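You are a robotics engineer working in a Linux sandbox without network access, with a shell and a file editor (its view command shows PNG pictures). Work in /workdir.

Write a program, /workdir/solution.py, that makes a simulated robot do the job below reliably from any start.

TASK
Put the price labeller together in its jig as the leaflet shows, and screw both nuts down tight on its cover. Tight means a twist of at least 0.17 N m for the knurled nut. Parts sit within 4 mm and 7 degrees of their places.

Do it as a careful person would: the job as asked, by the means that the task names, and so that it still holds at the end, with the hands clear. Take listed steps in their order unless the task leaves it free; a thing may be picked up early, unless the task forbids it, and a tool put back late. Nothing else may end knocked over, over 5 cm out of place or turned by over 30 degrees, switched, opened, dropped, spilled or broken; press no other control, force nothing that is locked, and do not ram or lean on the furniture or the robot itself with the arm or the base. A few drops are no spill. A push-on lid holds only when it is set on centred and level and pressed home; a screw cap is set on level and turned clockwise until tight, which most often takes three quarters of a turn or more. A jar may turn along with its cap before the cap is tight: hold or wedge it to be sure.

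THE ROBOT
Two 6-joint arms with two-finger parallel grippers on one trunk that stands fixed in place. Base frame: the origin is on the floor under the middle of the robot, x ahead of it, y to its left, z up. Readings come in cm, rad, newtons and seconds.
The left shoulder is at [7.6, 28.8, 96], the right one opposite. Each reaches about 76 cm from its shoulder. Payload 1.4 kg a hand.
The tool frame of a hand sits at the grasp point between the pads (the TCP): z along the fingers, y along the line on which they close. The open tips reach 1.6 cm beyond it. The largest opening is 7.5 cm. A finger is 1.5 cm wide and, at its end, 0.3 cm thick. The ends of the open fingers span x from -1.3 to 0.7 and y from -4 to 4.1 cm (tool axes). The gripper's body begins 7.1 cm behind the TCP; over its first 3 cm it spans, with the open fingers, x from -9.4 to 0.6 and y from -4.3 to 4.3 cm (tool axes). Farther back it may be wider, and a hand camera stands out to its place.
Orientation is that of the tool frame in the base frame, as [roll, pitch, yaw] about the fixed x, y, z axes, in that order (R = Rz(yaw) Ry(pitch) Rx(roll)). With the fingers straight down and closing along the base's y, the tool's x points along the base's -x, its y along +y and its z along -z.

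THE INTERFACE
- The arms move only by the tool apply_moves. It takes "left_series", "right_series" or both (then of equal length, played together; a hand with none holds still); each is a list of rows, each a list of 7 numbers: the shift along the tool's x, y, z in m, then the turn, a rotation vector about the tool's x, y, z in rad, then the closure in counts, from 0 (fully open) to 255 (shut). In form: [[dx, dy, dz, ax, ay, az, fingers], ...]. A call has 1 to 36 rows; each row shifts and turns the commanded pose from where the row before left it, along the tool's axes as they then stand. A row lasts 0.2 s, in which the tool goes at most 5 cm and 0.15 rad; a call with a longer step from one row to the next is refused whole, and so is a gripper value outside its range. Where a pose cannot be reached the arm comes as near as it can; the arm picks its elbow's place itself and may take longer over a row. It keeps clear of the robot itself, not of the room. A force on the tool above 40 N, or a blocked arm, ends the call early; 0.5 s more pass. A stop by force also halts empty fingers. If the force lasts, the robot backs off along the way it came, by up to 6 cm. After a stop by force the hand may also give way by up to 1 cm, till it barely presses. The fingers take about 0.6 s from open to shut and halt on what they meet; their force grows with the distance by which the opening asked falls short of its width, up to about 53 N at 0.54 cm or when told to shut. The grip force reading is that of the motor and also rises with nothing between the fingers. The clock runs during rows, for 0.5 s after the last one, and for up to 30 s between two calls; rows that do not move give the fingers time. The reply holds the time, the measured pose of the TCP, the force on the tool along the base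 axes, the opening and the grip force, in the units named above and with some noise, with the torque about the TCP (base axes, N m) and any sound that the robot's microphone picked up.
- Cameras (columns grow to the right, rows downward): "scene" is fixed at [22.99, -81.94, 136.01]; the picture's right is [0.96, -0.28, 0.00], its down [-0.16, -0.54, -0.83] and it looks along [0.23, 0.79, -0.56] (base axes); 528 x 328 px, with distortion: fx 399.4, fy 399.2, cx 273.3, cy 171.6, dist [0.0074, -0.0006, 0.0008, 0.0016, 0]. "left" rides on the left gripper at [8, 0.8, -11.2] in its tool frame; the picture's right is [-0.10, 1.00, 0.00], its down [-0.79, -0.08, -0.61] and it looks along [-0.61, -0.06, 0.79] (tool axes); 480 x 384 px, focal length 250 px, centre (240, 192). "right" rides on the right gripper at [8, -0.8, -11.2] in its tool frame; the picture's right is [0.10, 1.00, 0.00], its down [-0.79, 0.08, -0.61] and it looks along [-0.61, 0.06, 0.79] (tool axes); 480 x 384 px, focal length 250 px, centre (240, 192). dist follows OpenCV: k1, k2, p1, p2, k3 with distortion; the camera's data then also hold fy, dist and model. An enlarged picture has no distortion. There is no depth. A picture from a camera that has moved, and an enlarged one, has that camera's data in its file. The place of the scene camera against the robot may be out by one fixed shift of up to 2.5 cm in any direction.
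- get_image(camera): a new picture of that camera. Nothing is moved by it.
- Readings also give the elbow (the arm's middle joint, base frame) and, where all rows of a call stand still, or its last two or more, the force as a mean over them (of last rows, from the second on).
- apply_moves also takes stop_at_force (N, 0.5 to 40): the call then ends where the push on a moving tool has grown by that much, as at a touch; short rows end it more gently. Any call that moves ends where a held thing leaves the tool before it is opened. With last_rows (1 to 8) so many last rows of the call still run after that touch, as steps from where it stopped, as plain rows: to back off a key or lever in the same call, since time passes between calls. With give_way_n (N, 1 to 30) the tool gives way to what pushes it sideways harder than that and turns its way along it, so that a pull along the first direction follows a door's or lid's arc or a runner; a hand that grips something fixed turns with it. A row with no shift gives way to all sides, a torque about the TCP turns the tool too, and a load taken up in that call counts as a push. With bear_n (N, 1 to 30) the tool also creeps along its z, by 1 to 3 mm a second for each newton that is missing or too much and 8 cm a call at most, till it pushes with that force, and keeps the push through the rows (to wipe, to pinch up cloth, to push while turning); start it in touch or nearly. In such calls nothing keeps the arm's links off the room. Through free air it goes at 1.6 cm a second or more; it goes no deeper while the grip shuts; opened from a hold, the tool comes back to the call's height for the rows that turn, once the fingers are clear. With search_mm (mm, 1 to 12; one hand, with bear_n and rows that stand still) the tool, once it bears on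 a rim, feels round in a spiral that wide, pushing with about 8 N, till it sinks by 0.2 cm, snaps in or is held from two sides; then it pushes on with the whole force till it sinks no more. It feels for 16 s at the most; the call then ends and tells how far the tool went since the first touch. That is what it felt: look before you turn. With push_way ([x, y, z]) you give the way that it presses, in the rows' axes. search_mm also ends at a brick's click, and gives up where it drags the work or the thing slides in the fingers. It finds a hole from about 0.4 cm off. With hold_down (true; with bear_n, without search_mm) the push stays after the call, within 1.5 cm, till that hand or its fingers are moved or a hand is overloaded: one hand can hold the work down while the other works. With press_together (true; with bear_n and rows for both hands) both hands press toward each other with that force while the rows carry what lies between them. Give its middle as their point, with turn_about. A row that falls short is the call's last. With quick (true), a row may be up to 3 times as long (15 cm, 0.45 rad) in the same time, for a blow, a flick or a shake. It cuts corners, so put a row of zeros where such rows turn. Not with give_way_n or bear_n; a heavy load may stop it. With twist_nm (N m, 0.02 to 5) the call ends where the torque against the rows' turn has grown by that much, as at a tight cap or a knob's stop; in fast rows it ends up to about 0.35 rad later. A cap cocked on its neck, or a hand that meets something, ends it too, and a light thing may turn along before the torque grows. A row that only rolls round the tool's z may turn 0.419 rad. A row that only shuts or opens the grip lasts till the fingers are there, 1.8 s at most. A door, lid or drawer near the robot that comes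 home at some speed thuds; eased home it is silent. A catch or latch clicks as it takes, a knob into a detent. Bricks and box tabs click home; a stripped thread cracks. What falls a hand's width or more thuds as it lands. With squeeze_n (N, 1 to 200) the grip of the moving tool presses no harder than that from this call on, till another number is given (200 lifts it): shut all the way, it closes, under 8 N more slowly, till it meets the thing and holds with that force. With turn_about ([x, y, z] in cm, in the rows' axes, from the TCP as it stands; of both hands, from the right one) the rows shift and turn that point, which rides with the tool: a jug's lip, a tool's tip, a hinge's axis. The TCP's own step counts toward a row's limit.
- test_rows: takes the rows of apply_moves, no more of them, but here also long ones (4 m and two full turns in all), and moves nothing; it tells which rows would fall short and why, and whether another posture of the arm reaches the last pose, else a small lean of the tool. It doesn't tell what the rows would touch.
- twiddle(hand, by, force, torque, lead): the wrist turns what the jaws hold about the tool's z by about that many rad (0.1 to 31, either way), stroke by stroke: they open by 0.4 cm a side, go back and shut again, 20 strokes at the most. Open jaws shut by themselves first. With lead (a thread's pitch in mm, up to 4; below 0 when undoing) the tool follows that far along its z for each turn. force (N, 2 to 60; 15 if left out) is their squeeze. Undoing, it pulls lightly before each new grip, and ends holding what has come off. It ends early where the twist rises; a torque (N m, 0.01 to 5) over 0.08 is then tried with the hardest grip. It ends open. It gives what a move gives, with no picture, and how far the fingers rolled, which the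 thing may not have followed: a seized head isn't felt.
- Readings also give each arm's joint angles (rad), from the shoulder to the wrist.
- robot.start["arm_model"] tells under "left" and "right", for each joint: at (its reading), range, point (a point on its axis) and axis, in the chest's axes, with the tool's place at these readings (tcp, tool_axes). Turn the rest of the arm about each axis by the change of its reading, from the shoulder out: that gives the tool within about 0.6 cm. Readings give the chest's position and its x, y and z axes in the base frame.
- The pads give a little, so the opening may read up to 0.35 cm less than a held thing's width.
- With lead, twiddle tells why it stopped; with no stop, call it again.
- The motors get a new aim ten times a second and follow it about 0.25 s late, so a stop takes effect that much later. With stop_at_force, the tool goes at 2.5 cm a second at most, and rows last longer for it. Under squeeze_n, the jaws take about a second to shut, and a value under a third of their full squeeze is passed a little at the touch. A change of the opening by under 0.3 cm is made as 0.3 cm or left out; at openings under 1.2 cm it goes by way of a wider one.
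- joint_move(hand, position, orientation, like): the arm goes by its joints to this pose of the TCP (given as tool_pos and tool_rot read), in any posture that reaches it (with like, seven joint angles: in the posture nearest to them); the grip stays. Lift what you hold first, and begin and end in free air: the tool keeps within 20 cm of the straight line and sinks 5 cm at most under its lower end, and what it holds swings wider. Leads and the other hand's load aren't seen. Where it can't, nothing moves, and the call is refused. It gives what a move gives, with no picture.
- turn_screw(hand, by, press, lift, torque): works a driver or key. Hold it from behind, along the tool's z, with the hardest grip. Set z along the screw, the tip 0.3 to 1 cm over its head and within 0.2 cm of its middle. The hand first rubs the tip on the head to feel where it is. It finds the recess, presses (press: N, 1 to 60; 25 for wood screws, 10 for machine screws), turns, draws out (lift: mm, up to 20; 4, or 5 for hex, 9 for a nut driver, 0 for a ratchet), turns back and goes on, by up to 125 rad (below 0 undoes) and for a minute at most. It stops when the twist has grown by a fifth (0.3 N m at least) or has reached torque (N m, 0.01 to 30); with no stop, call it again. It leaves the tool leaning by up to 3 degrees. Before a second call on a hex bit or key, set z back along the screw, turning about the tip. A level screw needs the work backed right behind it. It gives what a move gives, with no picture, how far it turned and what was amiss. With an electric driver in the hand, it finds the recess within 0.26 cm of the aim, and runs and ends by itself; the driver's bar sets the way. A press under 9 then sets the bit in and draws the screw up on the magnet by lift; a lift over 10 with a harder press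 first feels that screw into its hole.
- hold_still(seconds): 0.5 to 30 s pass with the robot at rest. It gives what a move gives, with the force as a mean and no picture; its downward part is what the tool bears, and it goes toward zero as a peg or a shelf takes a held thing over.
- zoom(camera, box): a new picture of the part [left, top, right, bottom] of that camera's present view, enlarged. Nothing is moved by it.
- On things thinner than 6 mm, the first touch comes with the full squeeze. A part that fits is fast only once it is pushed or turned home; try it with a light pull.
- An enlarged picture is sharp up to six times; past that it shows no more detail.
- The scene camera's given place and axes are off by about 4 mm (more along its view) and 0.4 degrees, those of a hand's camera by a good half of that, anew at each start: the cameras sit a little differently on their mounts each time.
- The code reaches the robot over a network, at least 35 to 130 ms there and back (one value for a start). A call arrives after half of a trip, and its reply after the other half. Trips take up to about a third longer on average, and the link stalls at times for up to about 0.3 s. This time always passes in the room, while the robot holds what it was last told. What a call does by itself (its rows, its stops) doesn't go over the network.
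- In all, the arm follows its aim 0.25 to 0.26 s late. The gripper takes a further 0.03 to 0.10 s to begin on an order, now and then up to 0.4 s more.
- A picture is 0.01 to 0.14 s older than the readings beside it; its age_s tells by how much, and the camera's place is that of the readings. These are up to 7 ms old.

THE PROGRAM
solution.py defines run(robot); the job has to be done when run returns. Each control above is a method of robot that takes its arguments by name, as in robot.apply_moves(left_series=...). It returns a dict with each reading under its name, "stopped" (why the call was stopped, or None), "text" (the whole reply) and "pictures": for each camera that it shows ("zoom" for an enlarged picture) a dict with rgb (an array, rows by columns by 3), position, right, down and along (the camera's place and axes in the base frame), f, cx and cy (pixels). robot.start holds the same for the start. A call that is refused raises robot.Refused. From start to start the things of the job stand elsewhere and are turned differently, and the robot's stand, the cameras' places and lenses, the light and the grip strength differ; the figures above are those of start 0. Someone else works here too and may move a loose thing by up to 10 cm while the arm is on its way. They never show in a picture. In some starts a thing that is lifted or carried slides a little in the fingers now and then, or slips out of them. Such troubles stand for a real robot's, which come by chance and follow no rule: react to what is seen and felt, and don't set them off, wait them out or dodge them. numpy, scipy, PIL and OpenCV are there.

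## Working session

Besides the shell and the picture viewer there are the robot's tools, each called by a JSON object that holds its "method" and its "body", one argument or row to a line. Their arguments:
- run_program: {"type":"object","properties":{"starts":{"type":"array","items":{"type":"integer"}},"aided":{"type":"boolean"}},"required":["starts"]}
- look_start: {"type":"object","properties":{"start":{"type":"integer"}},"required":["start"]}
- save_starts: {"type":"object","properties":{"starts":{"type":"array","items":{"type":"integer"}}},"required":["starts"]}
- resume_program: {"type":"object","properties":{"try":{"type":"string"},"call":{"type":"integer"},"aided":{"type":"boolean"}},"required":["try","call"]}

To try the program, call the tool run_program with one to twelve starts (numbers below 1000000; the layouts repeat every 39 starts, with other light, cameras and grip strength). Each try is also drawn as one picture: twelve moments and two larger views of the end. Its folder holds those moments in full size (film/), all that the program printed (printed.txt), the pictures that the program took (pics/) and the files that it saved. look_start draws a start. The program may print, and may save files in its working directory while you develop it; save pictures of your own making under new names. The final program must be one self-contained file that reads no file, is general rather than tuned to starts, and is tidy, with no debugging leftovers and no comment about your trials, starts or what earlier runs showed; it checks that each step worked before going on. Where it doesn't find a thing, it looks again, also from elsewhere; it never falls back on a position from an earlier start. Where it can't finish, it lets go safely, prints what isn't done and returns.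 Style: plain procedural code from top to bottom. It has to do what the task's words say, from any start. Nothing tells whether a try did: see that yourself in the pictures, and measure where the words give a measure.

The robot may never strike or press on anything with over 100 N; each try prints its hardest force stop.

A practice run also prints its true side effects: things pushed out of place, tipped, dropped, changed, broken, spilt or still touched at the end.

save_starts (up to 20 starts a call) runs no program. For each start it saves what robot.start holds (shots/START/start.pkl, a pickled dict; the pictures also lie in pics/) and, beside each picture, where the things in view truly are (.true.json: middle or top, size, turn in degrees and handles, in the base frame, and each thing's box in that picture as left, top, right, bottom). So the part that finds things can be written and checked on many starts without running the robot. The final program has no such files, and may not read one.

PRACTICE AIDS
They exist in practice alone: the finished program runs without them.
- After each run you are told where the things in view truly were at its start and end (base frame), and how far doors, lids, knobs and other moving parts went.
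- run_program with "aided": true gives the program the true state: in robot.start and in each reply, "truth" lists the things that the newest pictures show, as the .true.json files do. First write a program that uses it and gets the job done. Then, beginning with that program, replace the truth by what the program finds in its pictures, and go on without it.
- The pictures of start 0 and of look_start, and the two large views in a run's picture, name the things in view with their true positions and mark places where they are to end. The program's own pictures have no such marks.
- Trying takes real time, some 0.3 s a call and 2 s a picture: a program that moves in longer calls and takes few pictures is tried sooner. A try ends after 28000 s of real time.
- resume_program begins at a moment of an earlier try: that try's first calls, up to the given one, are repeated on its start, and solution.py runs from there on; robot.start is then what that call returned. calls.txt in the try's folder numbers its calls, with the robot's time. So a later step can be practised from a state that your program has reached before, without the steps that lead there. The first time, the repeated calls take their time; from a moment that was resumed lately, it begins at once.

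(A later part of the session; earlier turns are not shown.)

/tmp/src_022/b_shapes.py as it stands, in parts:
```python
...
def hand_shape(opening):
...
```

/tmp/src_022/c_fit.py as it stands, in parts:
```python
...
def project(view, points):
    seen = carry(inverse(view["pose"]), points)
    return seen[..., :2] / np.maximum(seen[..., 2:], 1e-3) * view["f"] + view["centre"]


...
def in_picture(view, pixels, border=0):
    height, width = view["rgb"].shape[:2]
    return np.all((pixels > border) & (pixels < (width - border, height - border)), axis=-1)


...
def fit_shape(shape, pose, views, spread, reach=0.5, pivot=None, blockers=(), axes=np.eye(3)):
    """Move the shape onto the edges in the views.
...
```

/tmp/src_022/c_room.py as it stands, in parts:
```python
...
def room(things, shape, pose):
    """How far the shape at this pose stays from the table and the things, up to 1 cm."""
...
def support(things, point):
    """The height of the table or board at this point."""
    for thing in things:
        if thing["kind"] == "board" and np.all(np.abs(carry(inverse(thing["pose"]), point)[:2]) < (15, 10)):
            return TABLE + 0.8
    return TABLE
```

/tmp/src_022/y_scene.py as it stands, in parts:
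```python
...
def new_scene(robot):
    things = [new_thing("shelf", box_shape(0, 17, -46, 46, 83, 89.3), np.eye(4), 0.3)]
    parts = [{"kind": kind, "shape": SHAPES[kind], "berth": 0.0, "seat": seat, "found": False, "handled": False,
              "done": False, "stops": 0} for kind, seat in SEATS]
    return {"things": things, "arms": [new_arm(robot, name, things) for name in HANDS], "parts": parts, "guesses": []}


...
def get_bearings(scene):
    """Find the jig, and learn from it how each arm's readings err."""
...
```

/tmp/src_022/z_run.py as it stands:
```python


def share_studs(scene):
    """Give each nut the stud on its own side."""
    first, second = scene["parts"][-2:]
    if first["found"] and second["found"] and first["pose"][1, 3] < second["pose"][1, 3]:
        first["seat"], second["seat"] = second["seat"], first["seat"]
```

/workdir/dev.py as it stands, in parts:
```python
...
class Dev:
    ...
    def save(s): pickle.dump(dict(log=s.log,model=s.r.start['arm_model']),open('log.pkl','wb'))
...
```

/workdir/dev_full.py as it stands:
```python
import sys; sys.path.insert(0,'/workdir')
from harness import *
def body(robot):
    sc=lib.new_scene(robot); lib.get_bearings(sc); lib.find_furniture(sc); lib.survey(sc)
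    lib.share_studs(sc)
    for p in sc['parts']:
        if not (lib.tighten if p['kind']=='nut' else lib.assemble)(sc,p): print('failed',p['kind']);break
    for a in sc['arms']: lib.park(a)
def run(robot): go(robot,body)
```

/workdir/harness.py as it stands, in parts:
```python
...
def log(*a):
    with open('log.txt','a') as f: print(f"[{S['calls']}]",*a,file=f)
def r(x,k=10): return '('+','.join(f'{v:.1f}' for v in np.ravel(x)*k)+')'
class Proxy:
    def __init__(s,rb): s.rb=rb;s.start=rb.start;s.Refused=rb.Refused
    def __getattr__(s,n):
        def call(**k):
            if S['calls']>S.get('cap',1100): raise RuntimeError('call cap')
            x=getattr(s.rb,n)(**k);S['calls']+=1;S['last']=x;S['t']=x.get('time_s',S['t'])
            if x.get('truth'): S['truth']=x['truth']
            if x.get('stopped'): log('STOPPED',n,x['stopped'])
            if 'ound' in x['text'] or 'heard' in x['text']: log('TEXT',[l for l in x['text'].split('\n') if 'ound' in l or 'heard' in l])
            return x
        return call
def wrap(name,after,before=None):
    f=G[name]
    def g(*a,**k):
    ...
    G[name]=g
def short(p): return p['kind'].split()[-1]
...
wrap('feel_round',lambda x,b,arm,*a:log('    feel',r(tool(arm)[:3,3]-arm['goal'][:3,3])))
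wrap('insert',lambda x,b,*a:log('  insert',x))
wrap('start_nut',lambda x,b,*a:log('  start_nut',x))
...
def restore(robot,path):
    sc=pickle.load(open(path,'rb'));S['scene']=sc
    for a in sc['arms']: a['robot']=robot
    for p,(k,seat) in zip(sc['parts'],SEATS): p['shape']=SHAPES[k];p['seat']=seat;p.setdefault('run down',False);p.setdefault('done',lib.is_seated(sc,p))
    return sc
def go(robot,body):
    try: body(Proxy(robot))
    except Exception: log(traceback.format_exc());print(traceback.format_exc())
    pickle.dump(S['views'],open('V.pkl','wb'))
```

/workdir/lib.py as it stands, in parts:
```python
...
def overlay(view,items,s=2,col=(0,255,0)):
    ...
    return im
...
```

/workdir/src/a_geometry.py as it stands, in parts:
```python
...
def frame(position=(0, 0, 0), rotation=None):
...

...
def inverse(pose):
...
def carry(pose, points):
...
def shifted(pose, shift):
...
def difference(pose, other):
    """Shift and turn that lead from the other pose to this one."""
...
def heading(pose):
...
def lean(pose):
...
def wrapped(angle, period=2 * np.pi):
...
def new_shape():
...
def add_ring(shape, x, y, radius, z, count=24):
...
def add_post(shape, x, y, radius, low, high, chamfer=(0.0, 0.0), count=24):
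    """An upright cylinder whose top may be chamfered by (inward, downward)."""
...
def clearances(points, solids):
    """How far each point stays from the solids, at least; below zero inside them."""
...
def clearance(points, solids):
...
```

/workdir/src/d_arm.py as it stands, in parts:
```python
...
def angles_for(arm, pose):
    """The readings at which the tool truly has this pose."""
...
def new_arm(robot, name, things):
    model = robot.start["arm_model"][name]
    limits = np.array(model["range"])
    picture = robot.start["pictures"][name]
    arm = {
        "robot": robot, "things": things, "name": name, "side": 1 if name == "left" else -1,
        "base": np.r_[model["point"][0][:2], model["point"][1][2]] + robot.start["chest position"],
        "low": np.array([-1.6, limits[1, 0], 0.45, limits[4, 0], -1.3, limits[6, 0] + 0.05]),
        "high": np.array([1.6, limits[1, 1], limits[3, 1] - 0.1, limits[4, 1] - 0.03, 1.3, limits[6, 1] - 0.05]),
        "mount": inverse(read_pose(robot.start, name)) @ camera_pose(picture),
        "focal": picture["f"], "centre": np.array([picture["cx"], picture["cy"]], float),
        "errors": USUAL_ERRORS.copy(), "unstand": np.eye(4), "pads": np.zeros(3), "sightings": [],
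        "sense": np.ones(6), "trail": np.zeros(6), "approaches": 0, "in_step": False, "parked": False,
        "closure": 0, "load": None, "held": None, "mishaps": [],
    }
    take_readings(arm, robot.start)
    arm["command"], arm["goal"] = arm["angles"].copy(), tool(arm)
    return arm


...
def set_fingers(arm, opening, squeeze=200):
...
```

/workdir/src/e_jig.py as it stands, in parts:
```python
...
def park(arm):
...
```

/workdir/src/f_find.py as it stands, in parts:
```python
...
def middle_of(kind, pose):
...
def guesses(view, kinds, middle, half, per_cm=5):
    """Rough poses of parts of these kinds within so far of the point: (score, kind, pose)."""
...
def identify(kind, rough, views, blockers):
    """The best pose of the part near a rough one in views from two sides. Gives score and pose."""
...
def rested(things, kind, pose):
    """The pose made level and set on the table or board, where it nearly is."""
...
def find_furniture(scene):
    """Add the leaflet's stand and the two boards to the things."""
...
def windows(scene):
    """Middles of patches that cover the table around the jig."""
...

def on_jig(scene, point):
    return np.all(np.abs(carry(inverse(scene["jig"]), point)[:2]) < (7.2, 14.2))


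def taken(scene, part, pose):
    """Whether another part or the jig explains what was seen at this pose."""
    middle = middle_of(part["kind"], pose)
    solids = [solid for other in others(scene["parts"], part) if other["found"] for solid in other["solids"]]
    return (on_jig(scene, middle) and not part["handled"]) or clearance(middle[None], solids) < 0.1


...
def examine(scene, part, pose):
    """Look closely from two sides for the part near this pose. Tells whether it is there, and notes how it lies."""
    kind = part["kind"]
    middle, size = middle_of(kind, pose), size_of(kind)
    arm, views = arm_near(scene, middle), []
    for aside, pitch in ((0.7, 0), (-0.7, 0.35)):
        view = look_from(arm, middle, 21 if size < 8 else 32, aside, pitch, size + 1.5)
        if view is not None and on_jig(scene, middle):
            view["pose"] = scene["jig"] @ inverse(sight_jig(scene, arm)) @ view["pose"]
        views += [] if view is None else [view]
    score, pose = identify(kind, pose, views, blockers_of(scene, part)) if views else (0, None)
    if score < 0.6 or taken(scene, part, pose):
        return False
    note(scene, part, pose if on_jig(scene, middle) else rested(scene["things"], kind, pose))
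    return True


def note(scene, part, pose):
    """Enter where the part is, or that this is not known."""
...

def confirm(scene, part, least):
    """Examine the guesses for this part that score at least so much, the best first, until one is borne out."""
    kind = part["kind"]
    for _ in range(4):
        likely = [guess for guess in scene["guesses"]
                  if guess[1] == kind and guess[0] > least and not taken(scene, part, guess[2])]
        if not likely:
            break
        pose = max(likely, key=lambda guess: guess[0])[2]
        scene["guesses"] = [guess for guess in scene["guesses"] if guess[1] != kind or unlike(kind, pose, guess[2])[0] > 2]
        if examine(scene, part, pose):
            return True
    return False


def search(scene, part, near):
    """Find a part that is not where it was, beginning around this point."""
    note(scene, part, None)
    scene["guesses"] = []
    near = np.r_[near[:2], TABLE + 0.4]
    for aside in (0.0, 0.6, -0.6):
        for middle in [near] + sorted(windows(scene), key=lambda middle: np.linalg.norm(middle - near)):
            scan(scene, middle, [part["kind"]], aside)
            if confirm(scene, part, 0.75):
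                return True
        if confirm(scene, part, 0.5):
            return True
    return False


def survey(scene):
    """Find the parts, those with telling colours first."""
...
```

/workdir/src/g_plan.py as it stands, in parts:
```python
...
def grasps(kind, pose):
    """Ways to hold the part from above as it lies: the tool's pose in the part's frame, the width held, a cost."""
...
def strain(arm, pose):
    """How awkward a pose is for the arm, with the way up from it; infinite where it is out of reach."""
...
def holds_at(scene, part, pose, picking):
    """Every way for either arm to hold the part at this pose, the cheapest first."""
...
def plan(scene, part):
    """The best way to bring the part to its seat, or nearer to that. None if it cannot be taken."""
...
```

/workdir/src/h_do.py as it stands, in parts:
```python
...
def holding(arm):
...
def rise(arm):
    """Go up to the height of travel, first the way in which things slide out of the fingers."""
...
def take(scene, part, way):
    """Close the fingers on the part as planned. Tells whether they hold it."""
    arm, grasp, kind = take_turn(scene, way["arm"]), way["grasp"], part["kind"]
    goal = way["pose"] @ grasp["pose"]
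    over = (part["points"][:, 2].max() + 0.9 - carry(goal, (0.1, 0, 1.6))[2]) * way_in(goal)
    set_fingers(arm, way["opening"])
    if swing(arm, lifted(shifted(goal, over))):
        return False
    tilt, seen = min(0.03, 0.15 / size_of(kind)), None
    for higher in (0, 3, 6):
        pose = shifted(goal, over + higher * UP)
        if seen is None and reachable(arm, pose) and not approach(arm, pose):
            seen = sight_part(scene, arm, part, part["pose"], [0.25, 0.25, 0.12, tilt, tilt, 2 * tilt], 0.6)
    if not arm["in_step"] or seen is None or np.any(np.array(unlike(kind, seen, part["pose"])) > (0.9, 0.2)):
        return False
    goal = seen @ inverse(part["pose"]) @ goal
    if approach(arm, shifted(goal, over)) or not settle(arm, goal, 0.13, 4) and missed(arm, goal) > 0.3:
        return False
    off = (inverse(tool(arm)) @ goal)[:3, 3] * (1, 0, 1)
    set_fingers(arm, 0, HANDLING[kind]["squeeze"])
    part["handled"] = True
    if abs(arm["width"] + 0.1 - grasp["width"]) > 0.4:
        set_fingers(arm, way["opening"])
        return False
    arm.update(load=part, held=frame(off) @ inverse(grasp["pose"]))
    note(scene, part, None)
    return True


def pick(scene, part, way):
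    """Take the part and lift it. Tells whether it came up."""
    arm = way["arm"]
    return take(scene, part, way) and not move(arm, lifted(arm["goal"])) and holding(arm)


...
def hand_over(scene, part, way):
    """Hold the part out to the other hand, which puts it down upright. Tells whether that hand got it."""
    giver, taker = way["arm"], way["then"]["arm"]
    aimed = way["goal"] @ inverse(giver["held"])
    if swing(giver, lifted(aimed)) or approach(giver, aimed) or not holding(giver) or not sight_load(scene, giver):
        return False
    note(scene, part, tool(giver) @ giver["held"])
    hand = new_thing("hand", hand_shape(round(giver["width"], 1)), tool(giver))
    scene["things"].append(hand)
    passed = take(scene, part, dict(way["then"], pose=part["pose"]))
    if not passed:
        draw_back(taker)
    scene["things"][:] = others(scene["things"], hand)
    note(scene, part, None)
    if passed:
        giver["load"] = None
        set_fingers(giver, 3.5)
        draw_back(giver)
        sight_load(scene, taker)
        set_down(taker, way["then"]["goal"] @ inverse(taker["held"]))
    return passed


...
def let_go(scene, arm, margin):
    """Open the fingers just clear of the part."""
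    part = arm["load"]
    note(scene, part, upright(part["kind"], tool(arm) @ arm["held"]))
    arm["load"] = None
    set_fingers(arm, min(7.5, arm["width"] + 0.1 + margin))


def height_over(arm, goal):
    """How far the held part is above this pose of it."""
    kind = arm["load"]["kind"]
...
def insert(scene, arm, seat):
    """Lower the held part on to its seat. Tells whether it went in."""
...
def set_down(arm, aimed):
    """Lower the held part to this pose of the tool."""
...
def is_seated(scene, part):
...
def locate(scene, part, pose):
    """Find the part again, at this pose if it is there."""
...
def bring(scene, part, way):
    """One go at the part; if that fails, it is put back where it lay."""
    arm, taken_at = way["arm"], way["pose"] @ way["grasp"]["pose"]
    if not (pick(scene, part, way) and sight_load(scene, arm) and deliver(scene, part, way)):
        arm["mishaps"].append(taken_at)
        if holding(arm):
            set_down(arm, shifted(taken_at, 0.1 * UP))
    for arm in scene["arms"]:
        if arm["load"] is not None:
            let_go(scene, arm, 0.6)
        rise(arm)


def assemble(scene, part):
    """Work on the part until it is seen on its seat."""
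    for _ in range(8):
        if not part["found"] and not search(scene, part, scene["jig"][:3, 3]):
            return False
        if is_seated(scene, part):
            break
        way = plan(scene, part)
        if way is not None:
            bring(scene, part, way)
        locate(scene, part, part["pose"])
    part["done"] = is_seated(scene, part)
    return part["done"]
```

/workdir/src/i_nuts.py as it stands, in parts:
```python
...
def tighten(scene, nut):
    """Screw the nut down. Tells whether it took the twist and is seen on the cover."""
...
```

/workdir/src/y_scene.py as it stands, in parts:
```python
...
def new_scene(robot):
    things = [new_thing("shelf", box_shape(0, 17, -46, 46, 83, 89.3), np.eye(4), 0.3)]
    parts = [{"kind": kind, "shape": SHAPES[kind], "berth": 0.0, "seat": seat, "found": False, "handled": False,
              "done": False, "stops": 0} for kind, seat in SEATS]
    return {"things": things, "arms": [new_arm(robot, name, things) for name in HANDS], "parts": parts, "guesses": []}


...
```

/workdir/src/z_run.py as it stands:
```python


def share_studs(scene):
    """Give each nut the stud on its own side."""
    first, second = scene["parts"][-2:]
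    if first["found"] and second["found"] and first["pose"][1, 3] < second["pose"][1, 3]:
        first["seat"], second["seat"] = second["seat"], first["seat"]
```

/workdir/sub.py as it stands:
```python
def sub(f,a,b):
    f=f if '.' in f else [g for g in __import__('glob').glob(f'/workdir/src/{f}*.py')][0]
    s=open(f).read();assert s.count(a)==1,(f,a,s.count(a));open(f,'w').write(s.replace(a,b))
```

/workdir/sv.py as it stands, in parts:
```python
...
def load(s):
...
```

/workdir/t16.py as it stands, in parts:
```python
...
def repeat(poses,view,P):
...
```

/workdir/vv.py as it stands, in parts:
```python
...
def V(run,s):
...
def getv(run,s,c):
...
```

View /tmp/a.png

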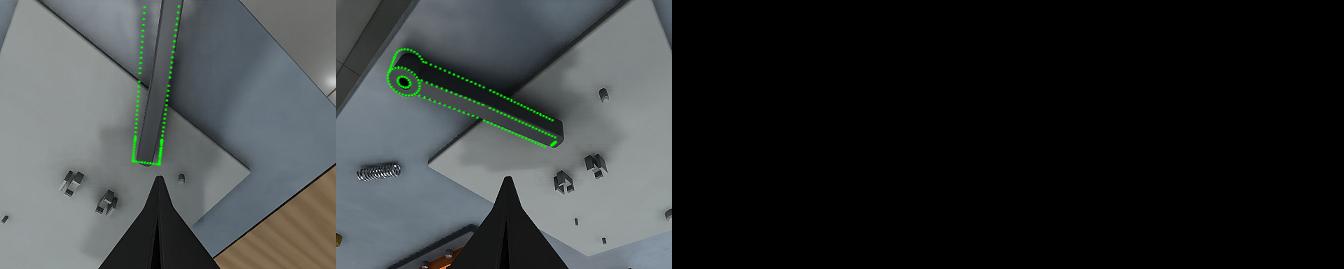

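```bash
cd /workdir; export OMP_NUM_THREADS=1 OPENBLAS_NUM_THREADS=1; cat > t32.py <<'E'
from vv import *
sc=pickle.load(open('runs/020_start7/scene_0.pkl','rb'));jig=sc['jig']
true=carry(jig,(-18.6,29.4,0.4))
ims=[]
for e in V(20,7):
    if not 60<e['call']<125: continue
    u=project(e['view'],true)
    if not in_picture(e['view'],u,20) or e['view']['f']>300: continue
    e,v=getv(20,7,e['call'])
    g=guesses(v,['lever'],true,6,4)[:2]
    print(e['call'],int(v['f']),u.round(),[(round(float(s),2),middle_of(k,inverse(jig)@p).round(1),int(np.degrees(heading(p)))) for s,k,p in g])
    im=overlay(v,[(SHAPES['lever'],g[0][2])] if g else [],.7);ims.append(cv2.resize(im,(336,269)))
ims+=[ims[0]*0]*(-len(ims)%4)
Image.fromarray(np.vstack([np.hstack(ims[i:i+4]) for i in range(0,len(ims),4)])).save('/tmp/a.png')
print(sorted([(round(float(g[0]),2),tuple(middle_of(g[1],inverse(jig)@g[2]).round()[:2].tolist())) for g in sc['guesses'] if g[1]=='lever'],reverse=True)[:200:8])
print([(round(float(g[0]),2),tuple(middle_of(g[1],inverse(jig)@g[2]).round()[:2].tolist())) for g in sc['guesses'] if g[1]=='lever' and np.linalg.norm(middle_of(g[1],g[2])-true)<4][:5])
E
python3 t32.py
```

```text
81 249 [170.  48.] [(0.81, array([-19.1,  30.4,   1.4]), 104), (0.8, array([-18.6,  30.1,   1.4]), -65)]
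[(1.08, (-6.0, 2.0)), (1.02, (-1.0, 13.0)), (0.98, (-1.0, 14.0)), (0.94, (5.0, -7.0)), (0.93, (-1.0, -13.0)), (0.91, (5.0, -9.0)), (0.9, (5.0, -7.0)), (0.89, (5.0, -7.0)), (0.89, (-1.0, 13.0)), (0.88, (-0.0, 13.0)), (0.87, (5.0, -6.0)), (0.87, (-6.0, 2.0)), (0.86, (5.0, -8.0)), (0.86, (-6.0, 2.0)), (0.85, (5.0, -8.0)), (0.85, (-6.0, 2.0)), (0.84, (15.0, -44.0)), (0.84, (-1.0, -14.0)), (0.84, (-8.0, -7.0)), (0.83, (-1.0, 13.0)), (0.83, (-7.0, -7.0)), (0.82, (0.0, 14.0)), (0.81, (6.0, -5.0)), (0.81, (-1.0, 14.0)), (0.81, (-7.0, -7.0))]
[(0.85, (-17.0, 31.0)), (0.79, (-19.0, 30.0)), (0.78, (-19.0, 30.0)), (0.77, (-19.0, 30.0)), (0.76, (-17.0, 31.0))]
```

View /tmp/a.png

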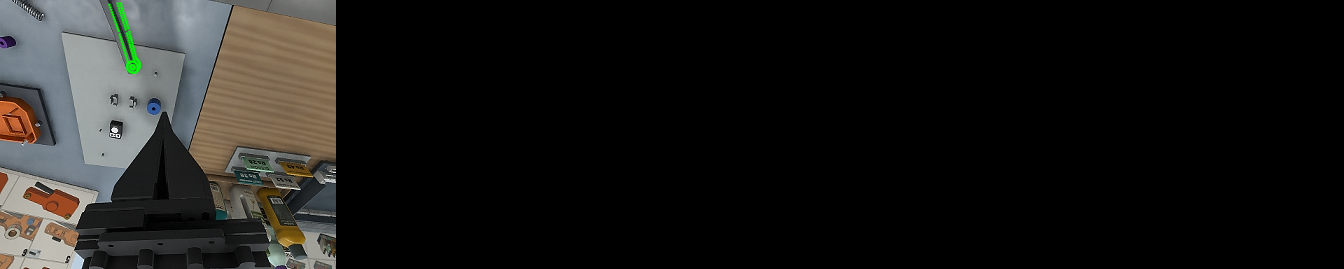

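```bash
cd /workdir; export OMP_NUM_THREADS=1 OPENBLAS_NUM_THREADS=1; cat > t33.py <<'E'
from vv import *
import re
HUBS=new_shape();add_post(HUBS,0,0,.898,0,1.96,count=30)
for z in(0,1.96): add_ring(HUBS,0,0,.35,z,16)
HUBS['solids']=SHAPES['lever']['solids']
for s in (5,7,2,0):
    sc=pickle.load(open(f'runs/020_start{s}/scene_0.pkl','rb'));jig=sc['jig']
    solids=[x for t in sc['things'] if t['kind'] in('case','board') for x in t['solids']]
    L=open(f'runs/020_start{s}/log.txt').read()
    for c,score,p,yw,T in re.findall(r'\[(\d+)\]   identify lever ([\d.]+) \((.*?)\) y(\S+) T(\S+)',L):
        c=int(c)
        if float(score)<.57 or (s==7 and c in(293,317,327,355)): continue
        es=[e for e in V(20,s) if c-6<=e['call']<=c and not(e['fits'] and e['fits'][0][0]=='case')][-2:]
        views=[getv(20,s,e['call'])[1] for e in es]
        m=carry(jig,np.array(p.split(','),float))
        g=sorted([x for v in views for x in guesses(v,['lever'],np.r_[m[:2],m[2]-.7],1.5,4)],key=lambda x:-x[0])
        if not g: continue
        bl=sc['case']['solids'];score2,pose=identify('lever',g[0][2],views,bl)
        hub=[fit_shape(HUBS,pose,[v],np.repeat([.1,.005],3),.2,None,bl)[1:] for v in views]
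        pts=carry(pose,SHAPES['lever']['points'])
        print(s,c,score,f'{score2:.2f}',middle_of('lever',inverse(jig)@pose).round(1),int(np.degrees(lean(pose))),'hub',[(round(a,2),b) for a,b in hub],'inside %.2f'%np.mean(clearances(pts,solids)<-.25))
    V.__globals__['_C'].clear()
E
timeout 570 python3 t33.py
```

```text
5 149 0.75 0.75 [-12.   42.    1.1] 90 hub [(np.float64(0.6), 68), (np.float64(0.77), 79)] inside 0.00
5 257 0.81 0.81 [-15.4  -2.5   0.9] 88 hub [(np.float64(0.78), 67), (np.float64(0.59), 64)] inside 0.00
5 278 0.77 0.77 [-13.3  -6.9   0.6] 88 hub [(np.float64(0.76), 67), (np.float64(0.89), 64)] inside 0.00
5 298 0.78 0.86 [-12.4  -7.    0.5] 88 hub [(np.float64(0.75), 53), (np.float64(0.83), 66)] inside 0.00
5 318 0.84 0.82 [-12.8  -7.1   0.6] 88 hub [(np.float64(0.76), 67), (np.float64(0.89), 65)] inside 0.00
5 339 0.63 0.78 [-13.   -6.8   0.7] 89 hub [(np.float64(0.63), 67), (np.float64(0.83), 65)] inside 0.00
5 359 0.77 0.74 [-13.   -7.2   0.6] 88 hub [(np.float64(0.58), 67), (np.float64(0.83), 64)] inside 0.00
5 379 0.78 0.75 [-19.6   1.    2.6] 103 hub [(np.float64(0.93), 69), (np.float64(0.77), 66)] inside 0.00
5 390 0.84 0.84 [-17.8   0.9   0.6] 88 hub [(np.float64(0.81), 68), (np.float64(0.83), 65)] inside 0.00
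7 147 0.77 0.79 [-5.9  4.1  1.3] 103 hub [(np.float64(0.61), 28), (np.float64(0.85), 26)] inside 0.15
7 157 0.74 0.75 [-5.8  7.3  1. ] 71 hub [(np.float64(0.75), 16), (np.float64(0.71), 24)] inside 0.24
7 313 0.76 0.73 [-5.8  6.8  1.3] 107 hub [(np.float64(0.71), 35), (np.float64(0.61), 31)] inside 0.20
7 323 0.70 0.76 [-6.   8.   1.6] 106 hub [(np.float64(0.71), 38), (np.float64(0.58), 36)] inside 0.04
7 333 0.59 0.59 [-0.5 14.7  2.9] 84 hub [(np.float64(0.62), 65), (np.float64(0.45), 64)] inside 0.00
7 359 0.57 0.57 [-26.1   8.    0.6] 73 hub [(np.float64(0.68), 68), (np.float64(0.47), 64)] inside 0.00
7 374 0.58 0.59 [-6.1 -3.9  1.2] 96 hub [(np.float64(0.9), 51), (np.float64(0.3), 56)] inside 0.22
7 407 0.92 0.92 [-18.6  29.4   1.6] 6 hub [(0.0, 0), (np.float64(0.86), 66)] inside 0.00
7 438 0.91 0.89 [-3.6 -4.7  2.7] 0 hub [(np.float64(0.92), 59), (np.float64(0.85), 48)] inside 0.00
2 149 0.73 0.72 [-15.9  28.9   1. ] 3 hub [(np.float64(0.15), 65), (np.float64(0.83), 64)] inside 0.23
2 279 0.89 0.89 [-20.1   8.    1. ] 0 hub [(np.float64(0.84), 64), (np.float64(0.82), 78)] inside 0.00
2 309 0.95 0.95 [-3.5 -4.7  2.5] 1 hub [(np.float64(0.91), 43), (np.float64(0.81), 43)] inside 0.00
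0 162 0.86 0.87 [-14.4   2.8   1.2] 1 hub [(np.float64(0.87), 70), (np.float64(0.82), 68)] inside 0.00
0 297 0.95 0.96 [-3.5 -4.7  2.6] 0 hub [(np.float64(0.92), 48), (np.float64(0.88), 41)] inside 0.00
```

```bash
cd /workdir; export OMP_NUM_THREADS=1 OPENBLAS_NUM_THREADS=1; cat > e2.py <<'E'
from sub import sub
sub('f_find','''def on_jig(scene, point):
    return np.all(np.abs(carry(inverse(scene["jig"]), point)[:2]) < (7.2, 14.2))
''','''def on_jig(scene, point, margin=0.0):
    return np.all(np.abs(carry(inverse(scene["jig"]), point)[:2]) - margin < (7.2, 14.2))
''')
sub('f_find','''    return (on_jig(scene, middle) and not part["handled"]) or clearance(middle[None], solids) < 0.1
''','''    if on_jig(scene, middle) and not part["handled"]:
        return True
    if on_jig(scene, middle) and part["kind"] == "lever":
        return np.mean(clearances(carry(pose, part["shape"]["points"]), scene["case"]["solids"]) < -0.3) > 0.1
    return clearance(middle[None], solids) < 0.1
''')
sub('f_find','''    if score < 0.6 or taken(scene, part, pose):
        return False
''','''    mishaps = sum(np.linalg.norm(at[:3, 3] - middle) < size + 2 for arm in scene["arms"] for at in arm["mishaps"])
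    if score < np.clip(0.4 + 0.1 * mishaps, 0.6, 0.8) or taken(scene, part, pose):
        part["blanks"].append(middle)
        return False
''')
sub('f_find','''def confirm(scene, part, least):
    """Examine the guesses for this part that score at least so much, the best first, until one is borne out."""
    kind = part["kind"]
    for _ in range(4):
        likely = [guess for guess in scene["guesses"]
                  if guess[1] == kind and guess[0] > least and not taken(scene, part, guess[2])]
        if not likely:
            break
        pose = max(likely, key=lambda guess: guess[0])[2]
''','''def promise(scene, part, score, pose):
    """A guess's score, less where looks were in vain, and at the jig, whose edges look like the lever's."""
    middle = middle_of(part["kind"], pose)
    blanks = sum(np.linalg.norm(middle - blank) < 3 for blank in part["blanks"])
    return score - 0.15 * blanks - 0.25 * (part["kind"] == "lever" and on_jig(scene, middle, 2.5))


def confirm(scene, part, least):
    """Examine the guesses for this part that promise at least so much, the best first, until one is borne out."""
    kind = part["kind"]
    for _ in range(4):
        likely = [(promise(scene, part, score, pose), pose) for score, other, pose in scene["guesses"] if other == kind]
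        likely = [guess for guess in likely if guess[0] > least and not taken(scene, part, guess[1])]
        if not likely:
            break
        pose = max(likely, key=lambda guess: guess[0])[1]
''')
sub('f_find','''    scene["guesses"] = []
    near = np.r_[near[:2], TABLE + 0.4]
    for aside in (0.0, 0.6, -0.6):
        for middle in [near] + sorted(windows(scene), key=lambda middle: np.linalg.norm(middle - near)):
''','''    scene["guesses"], part["blanks"] = [], []
    near, middles = np.r_[near[:2], TABLE + 0.4], windows(scene)
    if part["handled"]:
        middles += [carry(scene["jig"], (0, y, z)) for y in (-5, 5) for z in (FLOOR + 0.3, RIM + 0.9)]
    for aside in (0.0, 0.6, -0.6):
        for middle in [near] + sorted(middles, key=lambda middle: np.linalg.norm(middle - near)):
''')
sub('y_scene','"done": False, "stops": 0}','"done": False, "stops": 0, "blanks": []}')
open('src/z_run.py','a').write('''

def do_job(scene):
    """Go through the leaflet's steps. Gives what is not done."""
    parts = scene["parts"]
    inside, cover, nuts = parts[:6], parts[6], parts[7:]
    if not get_bearings(scene):
        return "the case was not found in its jig, so nothing is put together"
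    find_furniture(scene)
    survey(scene)
    for part in inside:
        if not assemble(scene, part):
            return f"the {part['kind']} is not in its place, and the later steps are not done"
    for part in inside[:-1]:
        if not check(scene, part):
            return f"the {part['kind']} has left its place, and the cover and nuts are not put on"
    if not assemble(scene, cover):
        return "the cover is not on, and the nuts are not put on"
    share_studs(scene)
    loose = [nut for nut in nuts if not tighten(scene, nut)]
    if loose:
        return f"{len(loose)} of the two nuts could not be screwed down tight"
    if not (examine(scene, cover, cover["pose"]) and is_seated(scene, cover)):
        return "both nuts are tight, but the cover is not seen to sit right"
    return None


def clear_hands(scene):
    """Put down what a hand still holds, and take both hands away."""
    for arm in scene["arms"]:
        if arm["load"] is not None:
            if holding(arm) and arm["load"]["kind"] != "nut":
                set_down(arm, arm["taken_at"])
            let_go(scene, arm, 0.6)
        elif arm["width"] > 0.5:
            set_fingers(arm, min(7.5, arm["width"] + 0.7))
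        rise(arm)
        park(arm)


def run(robot):
    scene = new_scene(robot)
    try:
        undone = do_job(scene)
    except robot.Refused as refusal:
        left = ", ".join(part["kind"] for part in scene["parts"] if not part["done"] or part["kind"] == "nut")
        undone = f"a call was refused ({refusal}); still open: {left}"
    clear_hands(scene)
    print("The labeller is put together and both nuts are tight." if undone is None else f"Not done: {undone}.")
''')
sub('h_do','''def assemble(scene, part):''','''def check(scene, part):
    """Look again at a part that was on its seat, and put it back if it has moved."""
    locate(scene, part, part["pose"])
    return assemble(scene, part)


def assemble(scene, part):''')
E
python3 e2.py; cat > t34.py <<'E'
from lib import *
import time
sc=pickle.load(open('runs/020_start5/scene_3.pkl','rb'))
for a in sc['arms']: a['mishaps']=[]
p=sc['parts'][3];t=time.time();w=plan(sc,p);print(time.time()-t)
print(w['arm']['name'],w['cost'],w['opening'],w['goal'],w['then']['cost'],w['then']['goal'])
for a,g in((w['arm'],w['grasp']),(w['then']['arm'],w['then']['grasp'])): T=w['goal']@g['pose'];print(a['name'],T,angles_for(a,T),g['pose'][:3,3])
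E
python3 t34.py
```

```text
1.1933152675628662Traceback (most recent call last):
  File "/workdir/t34.py", line 6, in <module>
    print(w['arm']['name'],w['cost'],w['opening'],w['goal'],w['then']['cost'],w['then']['goal'])
          ~^^^^^^^
TypeError: 'NoneType' object is not subscriptable
```

```bash
cd /workdir; export OMP_NUM_THREADS=1 OPENBLAS_NUM_THREADS=1; cat > t34.py <<'E'
from lib import *
import time
sc=pickle.load(open('runs/020_start5/scene_3.pkl','rb'))
for a in sc['arms']: a['mishaps']=[]
p=sc['parts'][3];print(p['pose'],p['found'],sc['jig'][:3,3])
picks=holds_at(sc,p,p['pose'],True);print(len(picks),len(grasps('lever',p['pose'])))
for g in grasps('lever',p['pose'])[::4]:
    T=p['pose']@g['pose'];print(T[:3,3],[round(strain(a,T),2) for a in sc['arms']],room(sc['things'],hand_shape(3.1),T),[t['kind'] for t in sc['things'] if room([t],hand_shape(3.1),T)<.1])
E
python3 t34.py; grep "PLAN lever" runs/020_start5/log.txt | head -2
```

```text
[[-0.11  -0.989  0.095 37.832]
 [ 0.007  0.095  0.995 32.861]
 [-0.994  0.11  -0.004 74.901]
 [ 0.     0.     0.     1.   ]] True [55.35  -8.553 74.   ]
0 52
[47.57  32.922 75.873] [inf, inf] -0.38274185505774483 ['board']
[47.219 32.955 75.855] [np.float64(0.12), inf] -0.3140644250616589 ['board']
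[46.709 33.004 76.005] [np.float64(0.29), inf] -0.2682684141818896 ['board']
[46.157 33.056 75.748] [np.float64(0.65), inf] -0.31522006824707205 ['board']
[47.333 32.945 76.066] [np.float64(0.2), inf] -0.354004071399018 ['board']
[46.845 32.992 76.176] [np.float64(0.2), inf] -0.2909306729227019 ['board']
[46.334 33.04  76.018] [np.float64(0.56), inf] -0.32439944661594566 ['board']
[46.755 33.    75.924] [inf, inf] -0.28623230374009623 ['board']
[47.211 32.957 75.977] [inf, inf] -0.25735037351185497 ['board']
[47.732 32.907 75.904] [inf, inf] -0.26257717610504017 ['board']
[46.677 33.008 76.089] [inf, inf] -0.29792498024558967 ['board']
[47.085 32.969 76.101] [inf, inf] -0.3539805730055008 ['board']
[47.61  32.919 76.131] [inf, inf] -0.34410775218651324 ['board']
[237] PLAN lever left cost 3.5 pitch 13 open 2.6 via (-16.0,-2.0,2.3) y-49 T23 q (0.1,0.6,1.9,0.3,-0.1,-0.1) (-0.9,0.9,2.2,-1.2,-0.4,-1.6)
[257] PLAN lever right cost 3.0 pitch 9 open 3.1 via (-14.0,-6.0,2.2) y-57 T23 q (0.5,0.8,1.7,0.6,0.0,-0.1) (0.8,1.2,1.2,1.1,-1.1,-0.5)
```

```bash
cd /workdir; export OMP_NUM_THREADS=1 OPENBLAS_NUM_THREADS=1; cat > e3.py <<'E'
from sub import sub
sub('f_find','''    points = carry(pose, SHAPES[kind]["points"])
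    lowest = points[:, 2].min()
    drop = lowest - support(things, points[points[:, 2] < lowest + 0.1].mean(0))
''','''    drop = min(point[2] - support(things, point) for point in carry(pose, SHAPES[kind]["points"]))
''')
sub('c_room','< (15, 10)):','< (14.8, 9.8)):')
E
python3 e3.py; cat > t34.py <<'E'
from vv import *
import time
sc=pickle.load(open('runs/020_start5/scene_3.pkl','rb'))
for a in sc['arms']: a['mishaps']=[]
p=sc['parts'][3];print([t for t in V(20,5)[60]['truth'] if 'lever' in t['name'] or 'parts board' in t['name']])
print(middle_of('lever',p['pose']));note(sc,p,rested(sc['things'],'lever',shifted(p['pose'],.4*UP)));print(middle_of('lever',p['pose']))
t=time.time();w=plan(sc,p);print(time.time()-t)
print(w['arm']['name'],w['cost'],w['opening'],w['goal'],w['then']['cost'],w['then']['goal'])
for a,g in((w['arm'],w['grasp']),(w['then']['arm'],w['then']['grasp'])): T=w['goal']@g['pose'];print(a['name'],T,angles_for(a,T),g['pose'][:3,3])
E
python3 t34.py
```

```text
[{'name': 'squeeze lever', 'centre': [43.8, 32.6, 74.7], 'size': [12.0, 2.5, 2.0], 'yaw': -6.0, 'tilt': 90, 'foot_top_z': [72.7, 76.6]}, {'name': 'labeller parts board', 'centre': [53.5, 21.0, 75.2], 'size': [20.0, 30.0, 2.4], 'yaw': -90.0, 'tilt': 0, 'foot_top_z': [74.0, 76.4]}]
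[42.935 33.359 74.671]
[42.935 33.359 74.671]
1.2854135036468506Traceback (most recent call last):
  File "/workdir/t34.py", line 8, in <module>
    print(w['arm']['name'],w['cost'],w['opening'],w['goal'],w['then']['cost'],w['then']['goal'])
          ~^^^^^^^
TypeError: 'NoneType' object is not subscriptable
```

```bash
cd /workdir; export OMP_NUM_THREADS=1 OPENBLAS_NUM_THREADS=1; cat > e3.py <<'E'
from sub import sub
sub('g_plan','''        spot = LEVER_END if kind == "lever" and k == 0 else np.zeros(3)
''','''        spots = ALONG_LEVER if kind == "lever" and k == 0 else np.zeros((1, 3))
''')
sub('g_plan','''        for across in closing:
''','''        for across, spot in itertools.product(closing, spots):
''')
sub('g_plan','''LEVER_END = np.array([-0.1, -4.2, 0.0])''','''ALONG_LEVER = np.array([(-0.1, -4.2, 0), (0, 0, 0), (-0.05, 3.4, 0)])''')
sub('a_geometry','import functools\n','import functools\nimport itertools\n')
sub('g_plan','''        if len(chosen) < count and all(
                np.linalg.norm(difference(hold["grasp"]["pose"], other["grasp"]["pose"])[3:]) > 0.2 for other in chosen):
''','''        gaps = (difference(hold["grasp"]["pose"], other["grasp"]["pose"]) for other in chosen)
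        if len(chosen) < count and all(np.linalg.norm(gap[3:]) > 0.2 or np.linalg.norm(gap[:3]) > 3 for gap in gaps):
''')
sub('g_plan','if hold["arm"] is giver], 8):','if hold["arm"] is giver], 24):')
E
python3 e3.py; python3 t34.py
```

```text
[{'name': 'squeeze lever', 'centre': [43.8, 32.6, 74.7], 'size': [12.0, 2.5, 2.0], 'yaw': -6.0, 'tilt': 90, 'foot_top_z': [72.7, 76.6]}, {'name': 'labeller parts board', 'centre': [53.5, 21.0, 75.2], 'size': [20.0, 30.0, 2.4], 'yaw': -90.0, 'tilt': 0, 'foot_top_z': [74.0, 76.4]}]
[42.935 33.359 74.671]
[42.935 33.359 74.671]
1.4821696281433105
left 2.8227819099917433 3.1399999999999997 [[ 0.769  0.259  0.585 32.981]
 [-0.206  0.966 -0.157  4.941]
 [-0.605  0.     0.796 86.021]
 [ 0.     0.     0.     1.   ]] 0.9088056265963854 [[  0.5     0.866   0.     39.932]
 [ -0.866   0.5     0.    -12.535]
 [  0.      0.      1.     74.1  ]
 [  0.      0.      0.      1.   ]]
left [[ 0.639  0.585  0.5   32.14 ]
 [ 0.693 -0.157 -0.704  4.059]
 [-0.333  0.796 -0.505 87.696]
 [ 0.     0.     0.     1.   ]] [-0.85  -0.002  2.773 -0.723 -0.116 -1.18 ] [-1.479 -1.069  0.98 ]
right [[-0.658 -0.741 -0.135 32.408]
 [-0.5    0.296  0.814 -0.847]
 [-0.564  0.603 -0.565 87.926]
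 [ 0.     0.     0.     1.   ]] [0.472 0.425 1.957 0.349 0.934 0.184] [-0.402 -5.739  2.088]
```

```bash
cd /workdir; export OMP_NUM_THREADS=1 OPENBLAS_NUM_THREADS=1; cat > e3.py <<'E'
from sub import sub
sub('h_do','''    arm.update(load=part, held=frame(off) @ inverse(grasp["pose"]))
''','''    arm.update(load=part, held=frame(off) @ inverse(grasp["pose"]), haven=shifted(goal, 0.1 * UP))
''')
sub('h_do','''        set_down(taker, way["then"]["goal"] @ inverse(taker["held"]))
''','''        taker["haven"] = way["then"]["goal"] @ inverse(taker["held"])
        set_down(taker, taker["haven"])
''')
sub('h_do','''    arm, taken_at = way["arm"], way["pose"] @ way["grasp"]["pose"]
''','''    arm = way["arm"]
''')
sub('h_do','''        arm["mishaps"].append(taken_at)
        if holding(arm):
            set_down(arm, shifted(taken_at, 0.1 * UP))
''','''        arm["mishaps"].append(way["pose"] @ way["grasp"]["pose"])
        if holding(arm):
            set_down(arm, arm["haven"])
''')
sub('d_arm','"held": None, "mishaps"','"held": None, "haven": None, "mishaps"')
sub('z_run','''        if arm["load"] is not None:
            if holding(arm) and arm["load"]["kind"] != "nut":
                set_down(arm, arm["taken_at"])
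            let_go(scene, arm, 0.6)
        elif arm["width"] > 0.5:
''','''        part = arm["load"]
        if part is not None:
            on_stud = part["kind"] == "nut" and height_over(arm, scene["jig"] @ part["seat"]) < 0.4
            if holding(arm) and not on_stud:
                set_down(arm, arm["haven"])
            let_go(scene, arm, 0.6)
        elif arm["closure"] == 255 and arm["width"] > 0.5:
''')
sub('harness.py','''            if x.get('truth'): S['truth']=x['truth']
''','''            if x.get('truth'): S['truth']=x['truth'];drift()
''')
sub('harness.py','class Proxy:','''def drift():
    for t in S['truth']:
        if t['name'] in('ink roller','feed wheel','squeeze lever','labeller case','labeller cover','return spring','print head','label roll') and S['scene'] and any(p['done'] and p['kind'].split()[-1]==t['name'].split()[-1] for p in S['scene']['parts']) or t['name']=='labeller case':
            now=np.r_[t['centre'],t['yaw']];old=S.setdefault('at',{}).setdefault(t['name'],now)
            if np.abs(now-old)[:3].max()>.25 or abs(wrapped(now[3]-old[3],360))>3.5: log('DRIFT',t['name'],old,now,t['tilt']);S['at'][t['name']]=now
def verdict():
    T=S['truth'] or [];c=[t for t in T if t['name']=='labeller case']
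    if not c: return 'no truth'
    want={'print head':(1.21,7.69,76.8),'ink roller':(-2.78,9.25,76.7),'feed wheel':(-2.78,5.25,76.7),'squeeze lever':(-3.75,-4.8,76.7),'return spring':(1.39,-5.55,77.3),'label roll':(1.42,1.65,76.8),'labeller cover':(0,0,78.4),'knurled nut':None}
    out=[];c=np.r_[c[0]['centre'][:2],0]
    for n,w in want.items():
        ts=[t for t in T if t['name']==n]
        if not ts: out.append(n.split()[-1]+' ?')
        for t in ts:
            d=np.linalg.norm(t['centre']-c-w) if w else abs(t['centre'][2]-79.0)*3
            out.append(f"{n.split()[-1]} {d*10:.0f}"+('!!' if d>.33 or (t['tilt']>5 and 'spring' not in n) or (abs(t['yaw']+90)>4 and n in('print head','squeeze lever','labeller cover')) else ''))
    return ' '.join(out)
class Proxy:''')
sub('harness.py',"    pickle.dump(S['views']","    print('VERDICT',verdict(),S['calls']);log('VERDICT',verdict())\n    pickle.dump(S['views']")
sub('harness.py',"    for a in sc['arms']: a['robot']=robot\n","    for a in sc['arms']: a['robot']=robot;a.setdefault('mishaps',[])\n    for p in sc['parts']: p.setdefault('blanks',[])\n")
sub('harness.py',"wrap('insert',","wrap('hand_over',lambda x,b,*a:log('  hand_over',x))\nwrap('take',lambda x,b,scene,part,way:x or log('  TAKE FAILED',short(part),f\"w {way['arm']['width']:.2f}/{way['grasp']['width']:.2f}\"))\nwrap('insert',")
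open('dev_full.py','w').write('''import sys; sys.path.insert(0,'/workdir')
from harness import *
def run(robot): go(robot,lib.run)
''')
E
python3 e3.py; cat > solution.py <<'E'
import sys; sys.path.insert(0,'/workdir')
from harness import *
def body(robot):
    sc=restore(robot,'/workdir/runs/020_start5/scene_3.pkl')
    lib.assemble(sc,sc['parts'][3]);lib.clear_hands(sc)
def run(robot): go(robot,body)
E
grep SNAP runs/020_start5/log.txt | tr '\n' ' '; python3 -c "import harness"
```

```text
[153] SNAP 0 [180] SNAP 1 [209] SNAP 2 [237] SNAP 3 [390] SNAP 4 
```

{"method": "resume_program", "body": {
  "try": "020_start5",
  "call": 237,
  "aided": true
}}

```text
start 5: the program ran to its end; ended at 495 s after 66 calls; force stops 0; side effects: none; picture: runs/026_start5/film.png
truly, at the start (base frame, cm): label roll middle [44.3, 21.8, 75.9], turned 147.0 degrees; feed wheel middle [35.7, 21.0, 75.0], turned -112.0 degrees; ink roller middle [37.0, 4.1, 75.0], turned 152.0 degrees; print head middle [51.8, 16.2, 75.9], turned 173.0 degrees; return spring middle [63.2, 10.4, 75.2], turned 86.0 degrees; squeeze lever middle [43.8, 32.6, 74.7], turned -6.0 degrees; labeller cover middle [53.4, -42.3, 76.1], turned 0.0 degrees; knurled nut middle [39.6, -21.9, 74.6], turned 177.0 degrees; knurled nut middle [67.6, -26.0, 74.6], turned -100.0 degrees; labeller jig middle [56.0, -9.0, 75.2], turned -90.0 degrees; labeller case middle [56.2, -8.9, 77.3], turned -90.0 degrees; cover board middle [53.5, -39.0, 74.8], turned -90.0 degrees; bleach ticket middle [58.6, 52.2, 77.1], turned -90.0 degrees; bathroom cleaner ticket middle [58.6, 61.8, 77.1], turned -90.0 degrees; labeller parts board middle [53.5, 21.0, 75.2], turned -90.0 degrees; toilet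 cleaner ticket middle [63.4, 52.2, 77.1], turned -90.0 degrees
truly, at the end (base frame, cm): label roll middle [44.3, 21.8, 75.9], turned 147.0 degrees; feed wheel middle [53.5, -3.6, 76.7], turned -121.0 degrees; ink roller middle [53.5, 0.3, 76.7], turned 163.0 degrees; print head middle [57.5, -1.3, 76.8], turned -90.0 degrees; squeeze lever middle [52.4, -13.7, 76.7], turned -90.0 degrees; labeller cover middle [53.4, -42.3, 76.1], turned 0.0 degrees; knurled nut middle [39.6, -21.9, 74.6], turned 177.0 degrees; knurled nut middle [67.6, -26.0, 74.6], turned -100.0 degrees; cover board middle [53.5, -39.0, 74.8], turned -90.0 degrees; bleach ticket middle [58.6, 52.2, 77.1], turned -90.0 degrees; labeller parts board middle [53.5, 21.0, 75.2], turned -90.0 degrees; toilet cleaner ticket middle [63.4, 52.2, 77.1], turned -90.0 degrees
truly, parts that move: yellow display tray left inner wall turns from 90 (shut) to 0 (open) degrees: 0 at the start, 0 to 0 on the way, 0 at the end; yellow display tray left wall top turns from 90 (shut) to 0 (open) degrees: 0 at the start, 0 to 0 on the way, 0 at the end
VERDICT no truth 66
```

```bash
cd /workdir; cut -c1-170 runs/026_start5/log.txt | head -70
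```

```text
[0] PLAN lever left cost 2.8 pitch 27 open 3.1 via (-23.3,8.8,13.0) y-16 T37 q (0.1,0.4,2.4,-0.1,-0.1,-0.2) (-0.9,-0.0,2.8,-0.7,-0.1,-1.2)
[3]     approach (0.1,1.4,-1.1) rot (1.0,0.0,-0.4)
[4]    sight lever 0.96 (-1.0,1.1,1.0) deg(0.9,-0.6,0.6)
[5]     approach (-1.2,0.5,-0.8) rot (-2.1,3.1,5.3)
[6]     approach (0.2,-0.6,0.7) rot (-2.4,-4.0,0.3)
[8]     move z9.3 (-0.2,-0.0,1.1) F (0.2,-0.4,-1.5) w1.92
[8]   pick lever True w 1.92/1.94
[9]    sight lever 0.86 (-2.1,0.1,-0.2) deg(-0.1,0.1,0.4)
[11]     approach (-0.1,3.9,-3.3) rot (6.0,10.5,2.1)
[12]    sight lever 0.94 (0.2,-0.2,1.4) deg(0.0,1.3,0.1)
[15]     approach (-1.0,-0.1,-0.1) rot (-2.9,-3.2,0.0)
[16]    sight lever 0.73 (-1.0,-3.2,0.3) deg(0.1,0.7,-0.0)
[17]     approach (0.3,0.9,-0.3) rot (1.4,-0.4,2.7)
[18]     approach (-0.4,-0.9,0.3) rot (3.8,-0.1,0.1)
[21]     move z17.3 (1.0,-2.6,2.9) F (1.1,0.0,0.8) w3.54
[23]    sight lever 0.78 (-1.4,-0.7,-0.9) deg(0.1,-0.1,-0.6)
[25]     approach (-3.7,-0.2,-2.4) rot (-5.0,9.2,3.7)
[26]     move z2.0 (-1.2,-0.2,-0.9) F (-0.2,-0.2,1.2) w1.23
[26]   hand_over True
[28]     move z9.3 (3.7,0.2,4.1) F (0.3,0.1,-3.1) w1.95
[33]   identify lever 0.88 (-20.2,-6.0,1.1) y-60 T1
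[33] PLAN lever right cost 0.4 pitch 7 open 2.3 seat q (0.4,0.6,2.0,0.5,0.0,-0.0) (0.4,1.1,0.9,1.1,0.1,1.1)
[36]     approach (-0.2,-0.9,1.1) rot (-2.1,-1.7,0.8)
[37]    sight lever 0.81 (-0.0,0.7,0.4) deg(-0.2,-0.2,-0.1)
[38]     approach (0.3,0.2,-0.7) rot (0.5,1.6,2.5)
[39]     approach (0.6,0.9,0.6) rot (-0.3,-1.3,2.2)
[41]     move z9.3 (1.4,0.6,-0.1) F (0.5,0.5,-0.8) w1.23
[41]   pick lever True w 1.23/1.10
[42]    sight lever 0.89 (-0.6,-0.4,-0.5) deg(0.4,-0.4,-0.2)
[44]     approach (-1.3,-0.2,-2.0) rot (-0.5,1.7,0.9)
[45]    sight lever 0.79 (-0.1,-0.5,0.9) deg(-0.2,-0.5,0.1)
[46]    jig 0.93 n679 (0.0,1.1,-0.6) mrad(1.2,-0.5,-3.6)
[46]    off (-1.0,-1.1,29.2)
[47]     approach (0.2,-0.3,-0.1) rot (1.9,6.7,2.4)
[48]    sight lever 0.82 (0.2,-0.1,-0.2) deg(-0.3,0.2,0.1)
[49]    jig 0.92 n680 (-0.2,2.0,-0.7) mrad(0.7,0.4,-1.4)
[49]    off (0.4,-1.5,26.3)
[50]     approach (1.0,0.8,1.9) rot (-1.3,-3.5,-0.8)
[51]    sight lever 0.86 (-0.1,-0.0,-0.0) deg(-0.1,-0.1,0.1)
[52]    jig 0.93 n670 (-0.4,2.1,-0.6) mrad(1.0,-0.9,-1.3)
[52]    off (1.3,0.8,28.0)
[53]     approach (0.2,0.7,-1.5) rot (-1.8,-0.1,0.6)
[54]     move z5.2 (-0.0,-0.1,1.5) F (-0.2,-0.1,0.0) w1.23
[55]     move z3.5 (0.2,-0.5,3.9) F (0.8,-0.9,1.2) w1.23
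[55]   insert True
[57]     move z9.3 (1.8,0.2,2.2) F (1.0,-0.3,-0.2) w1.92
[61]    jig 0.90 n878 (0.1,0.2,-0.7) mrad(1.9,-2.1,-6.9)
[64]    jig 0.95 n969 (-0.4,1.1,-0.4) mrad(0.3,-0.7,-0.9)
[64]   identify lever 0.94 (-3.5,-4.7,2.6) y0 T1
[64] DONE lever (0.1,0.4,-0.7) t=486
[64] SNAP 4
[66] VERDICT no truth
```

```bash
cd /workdir; cp dev_full.py solution.py; cp -r src /tmp/src_027
```

```text
(no output)
```

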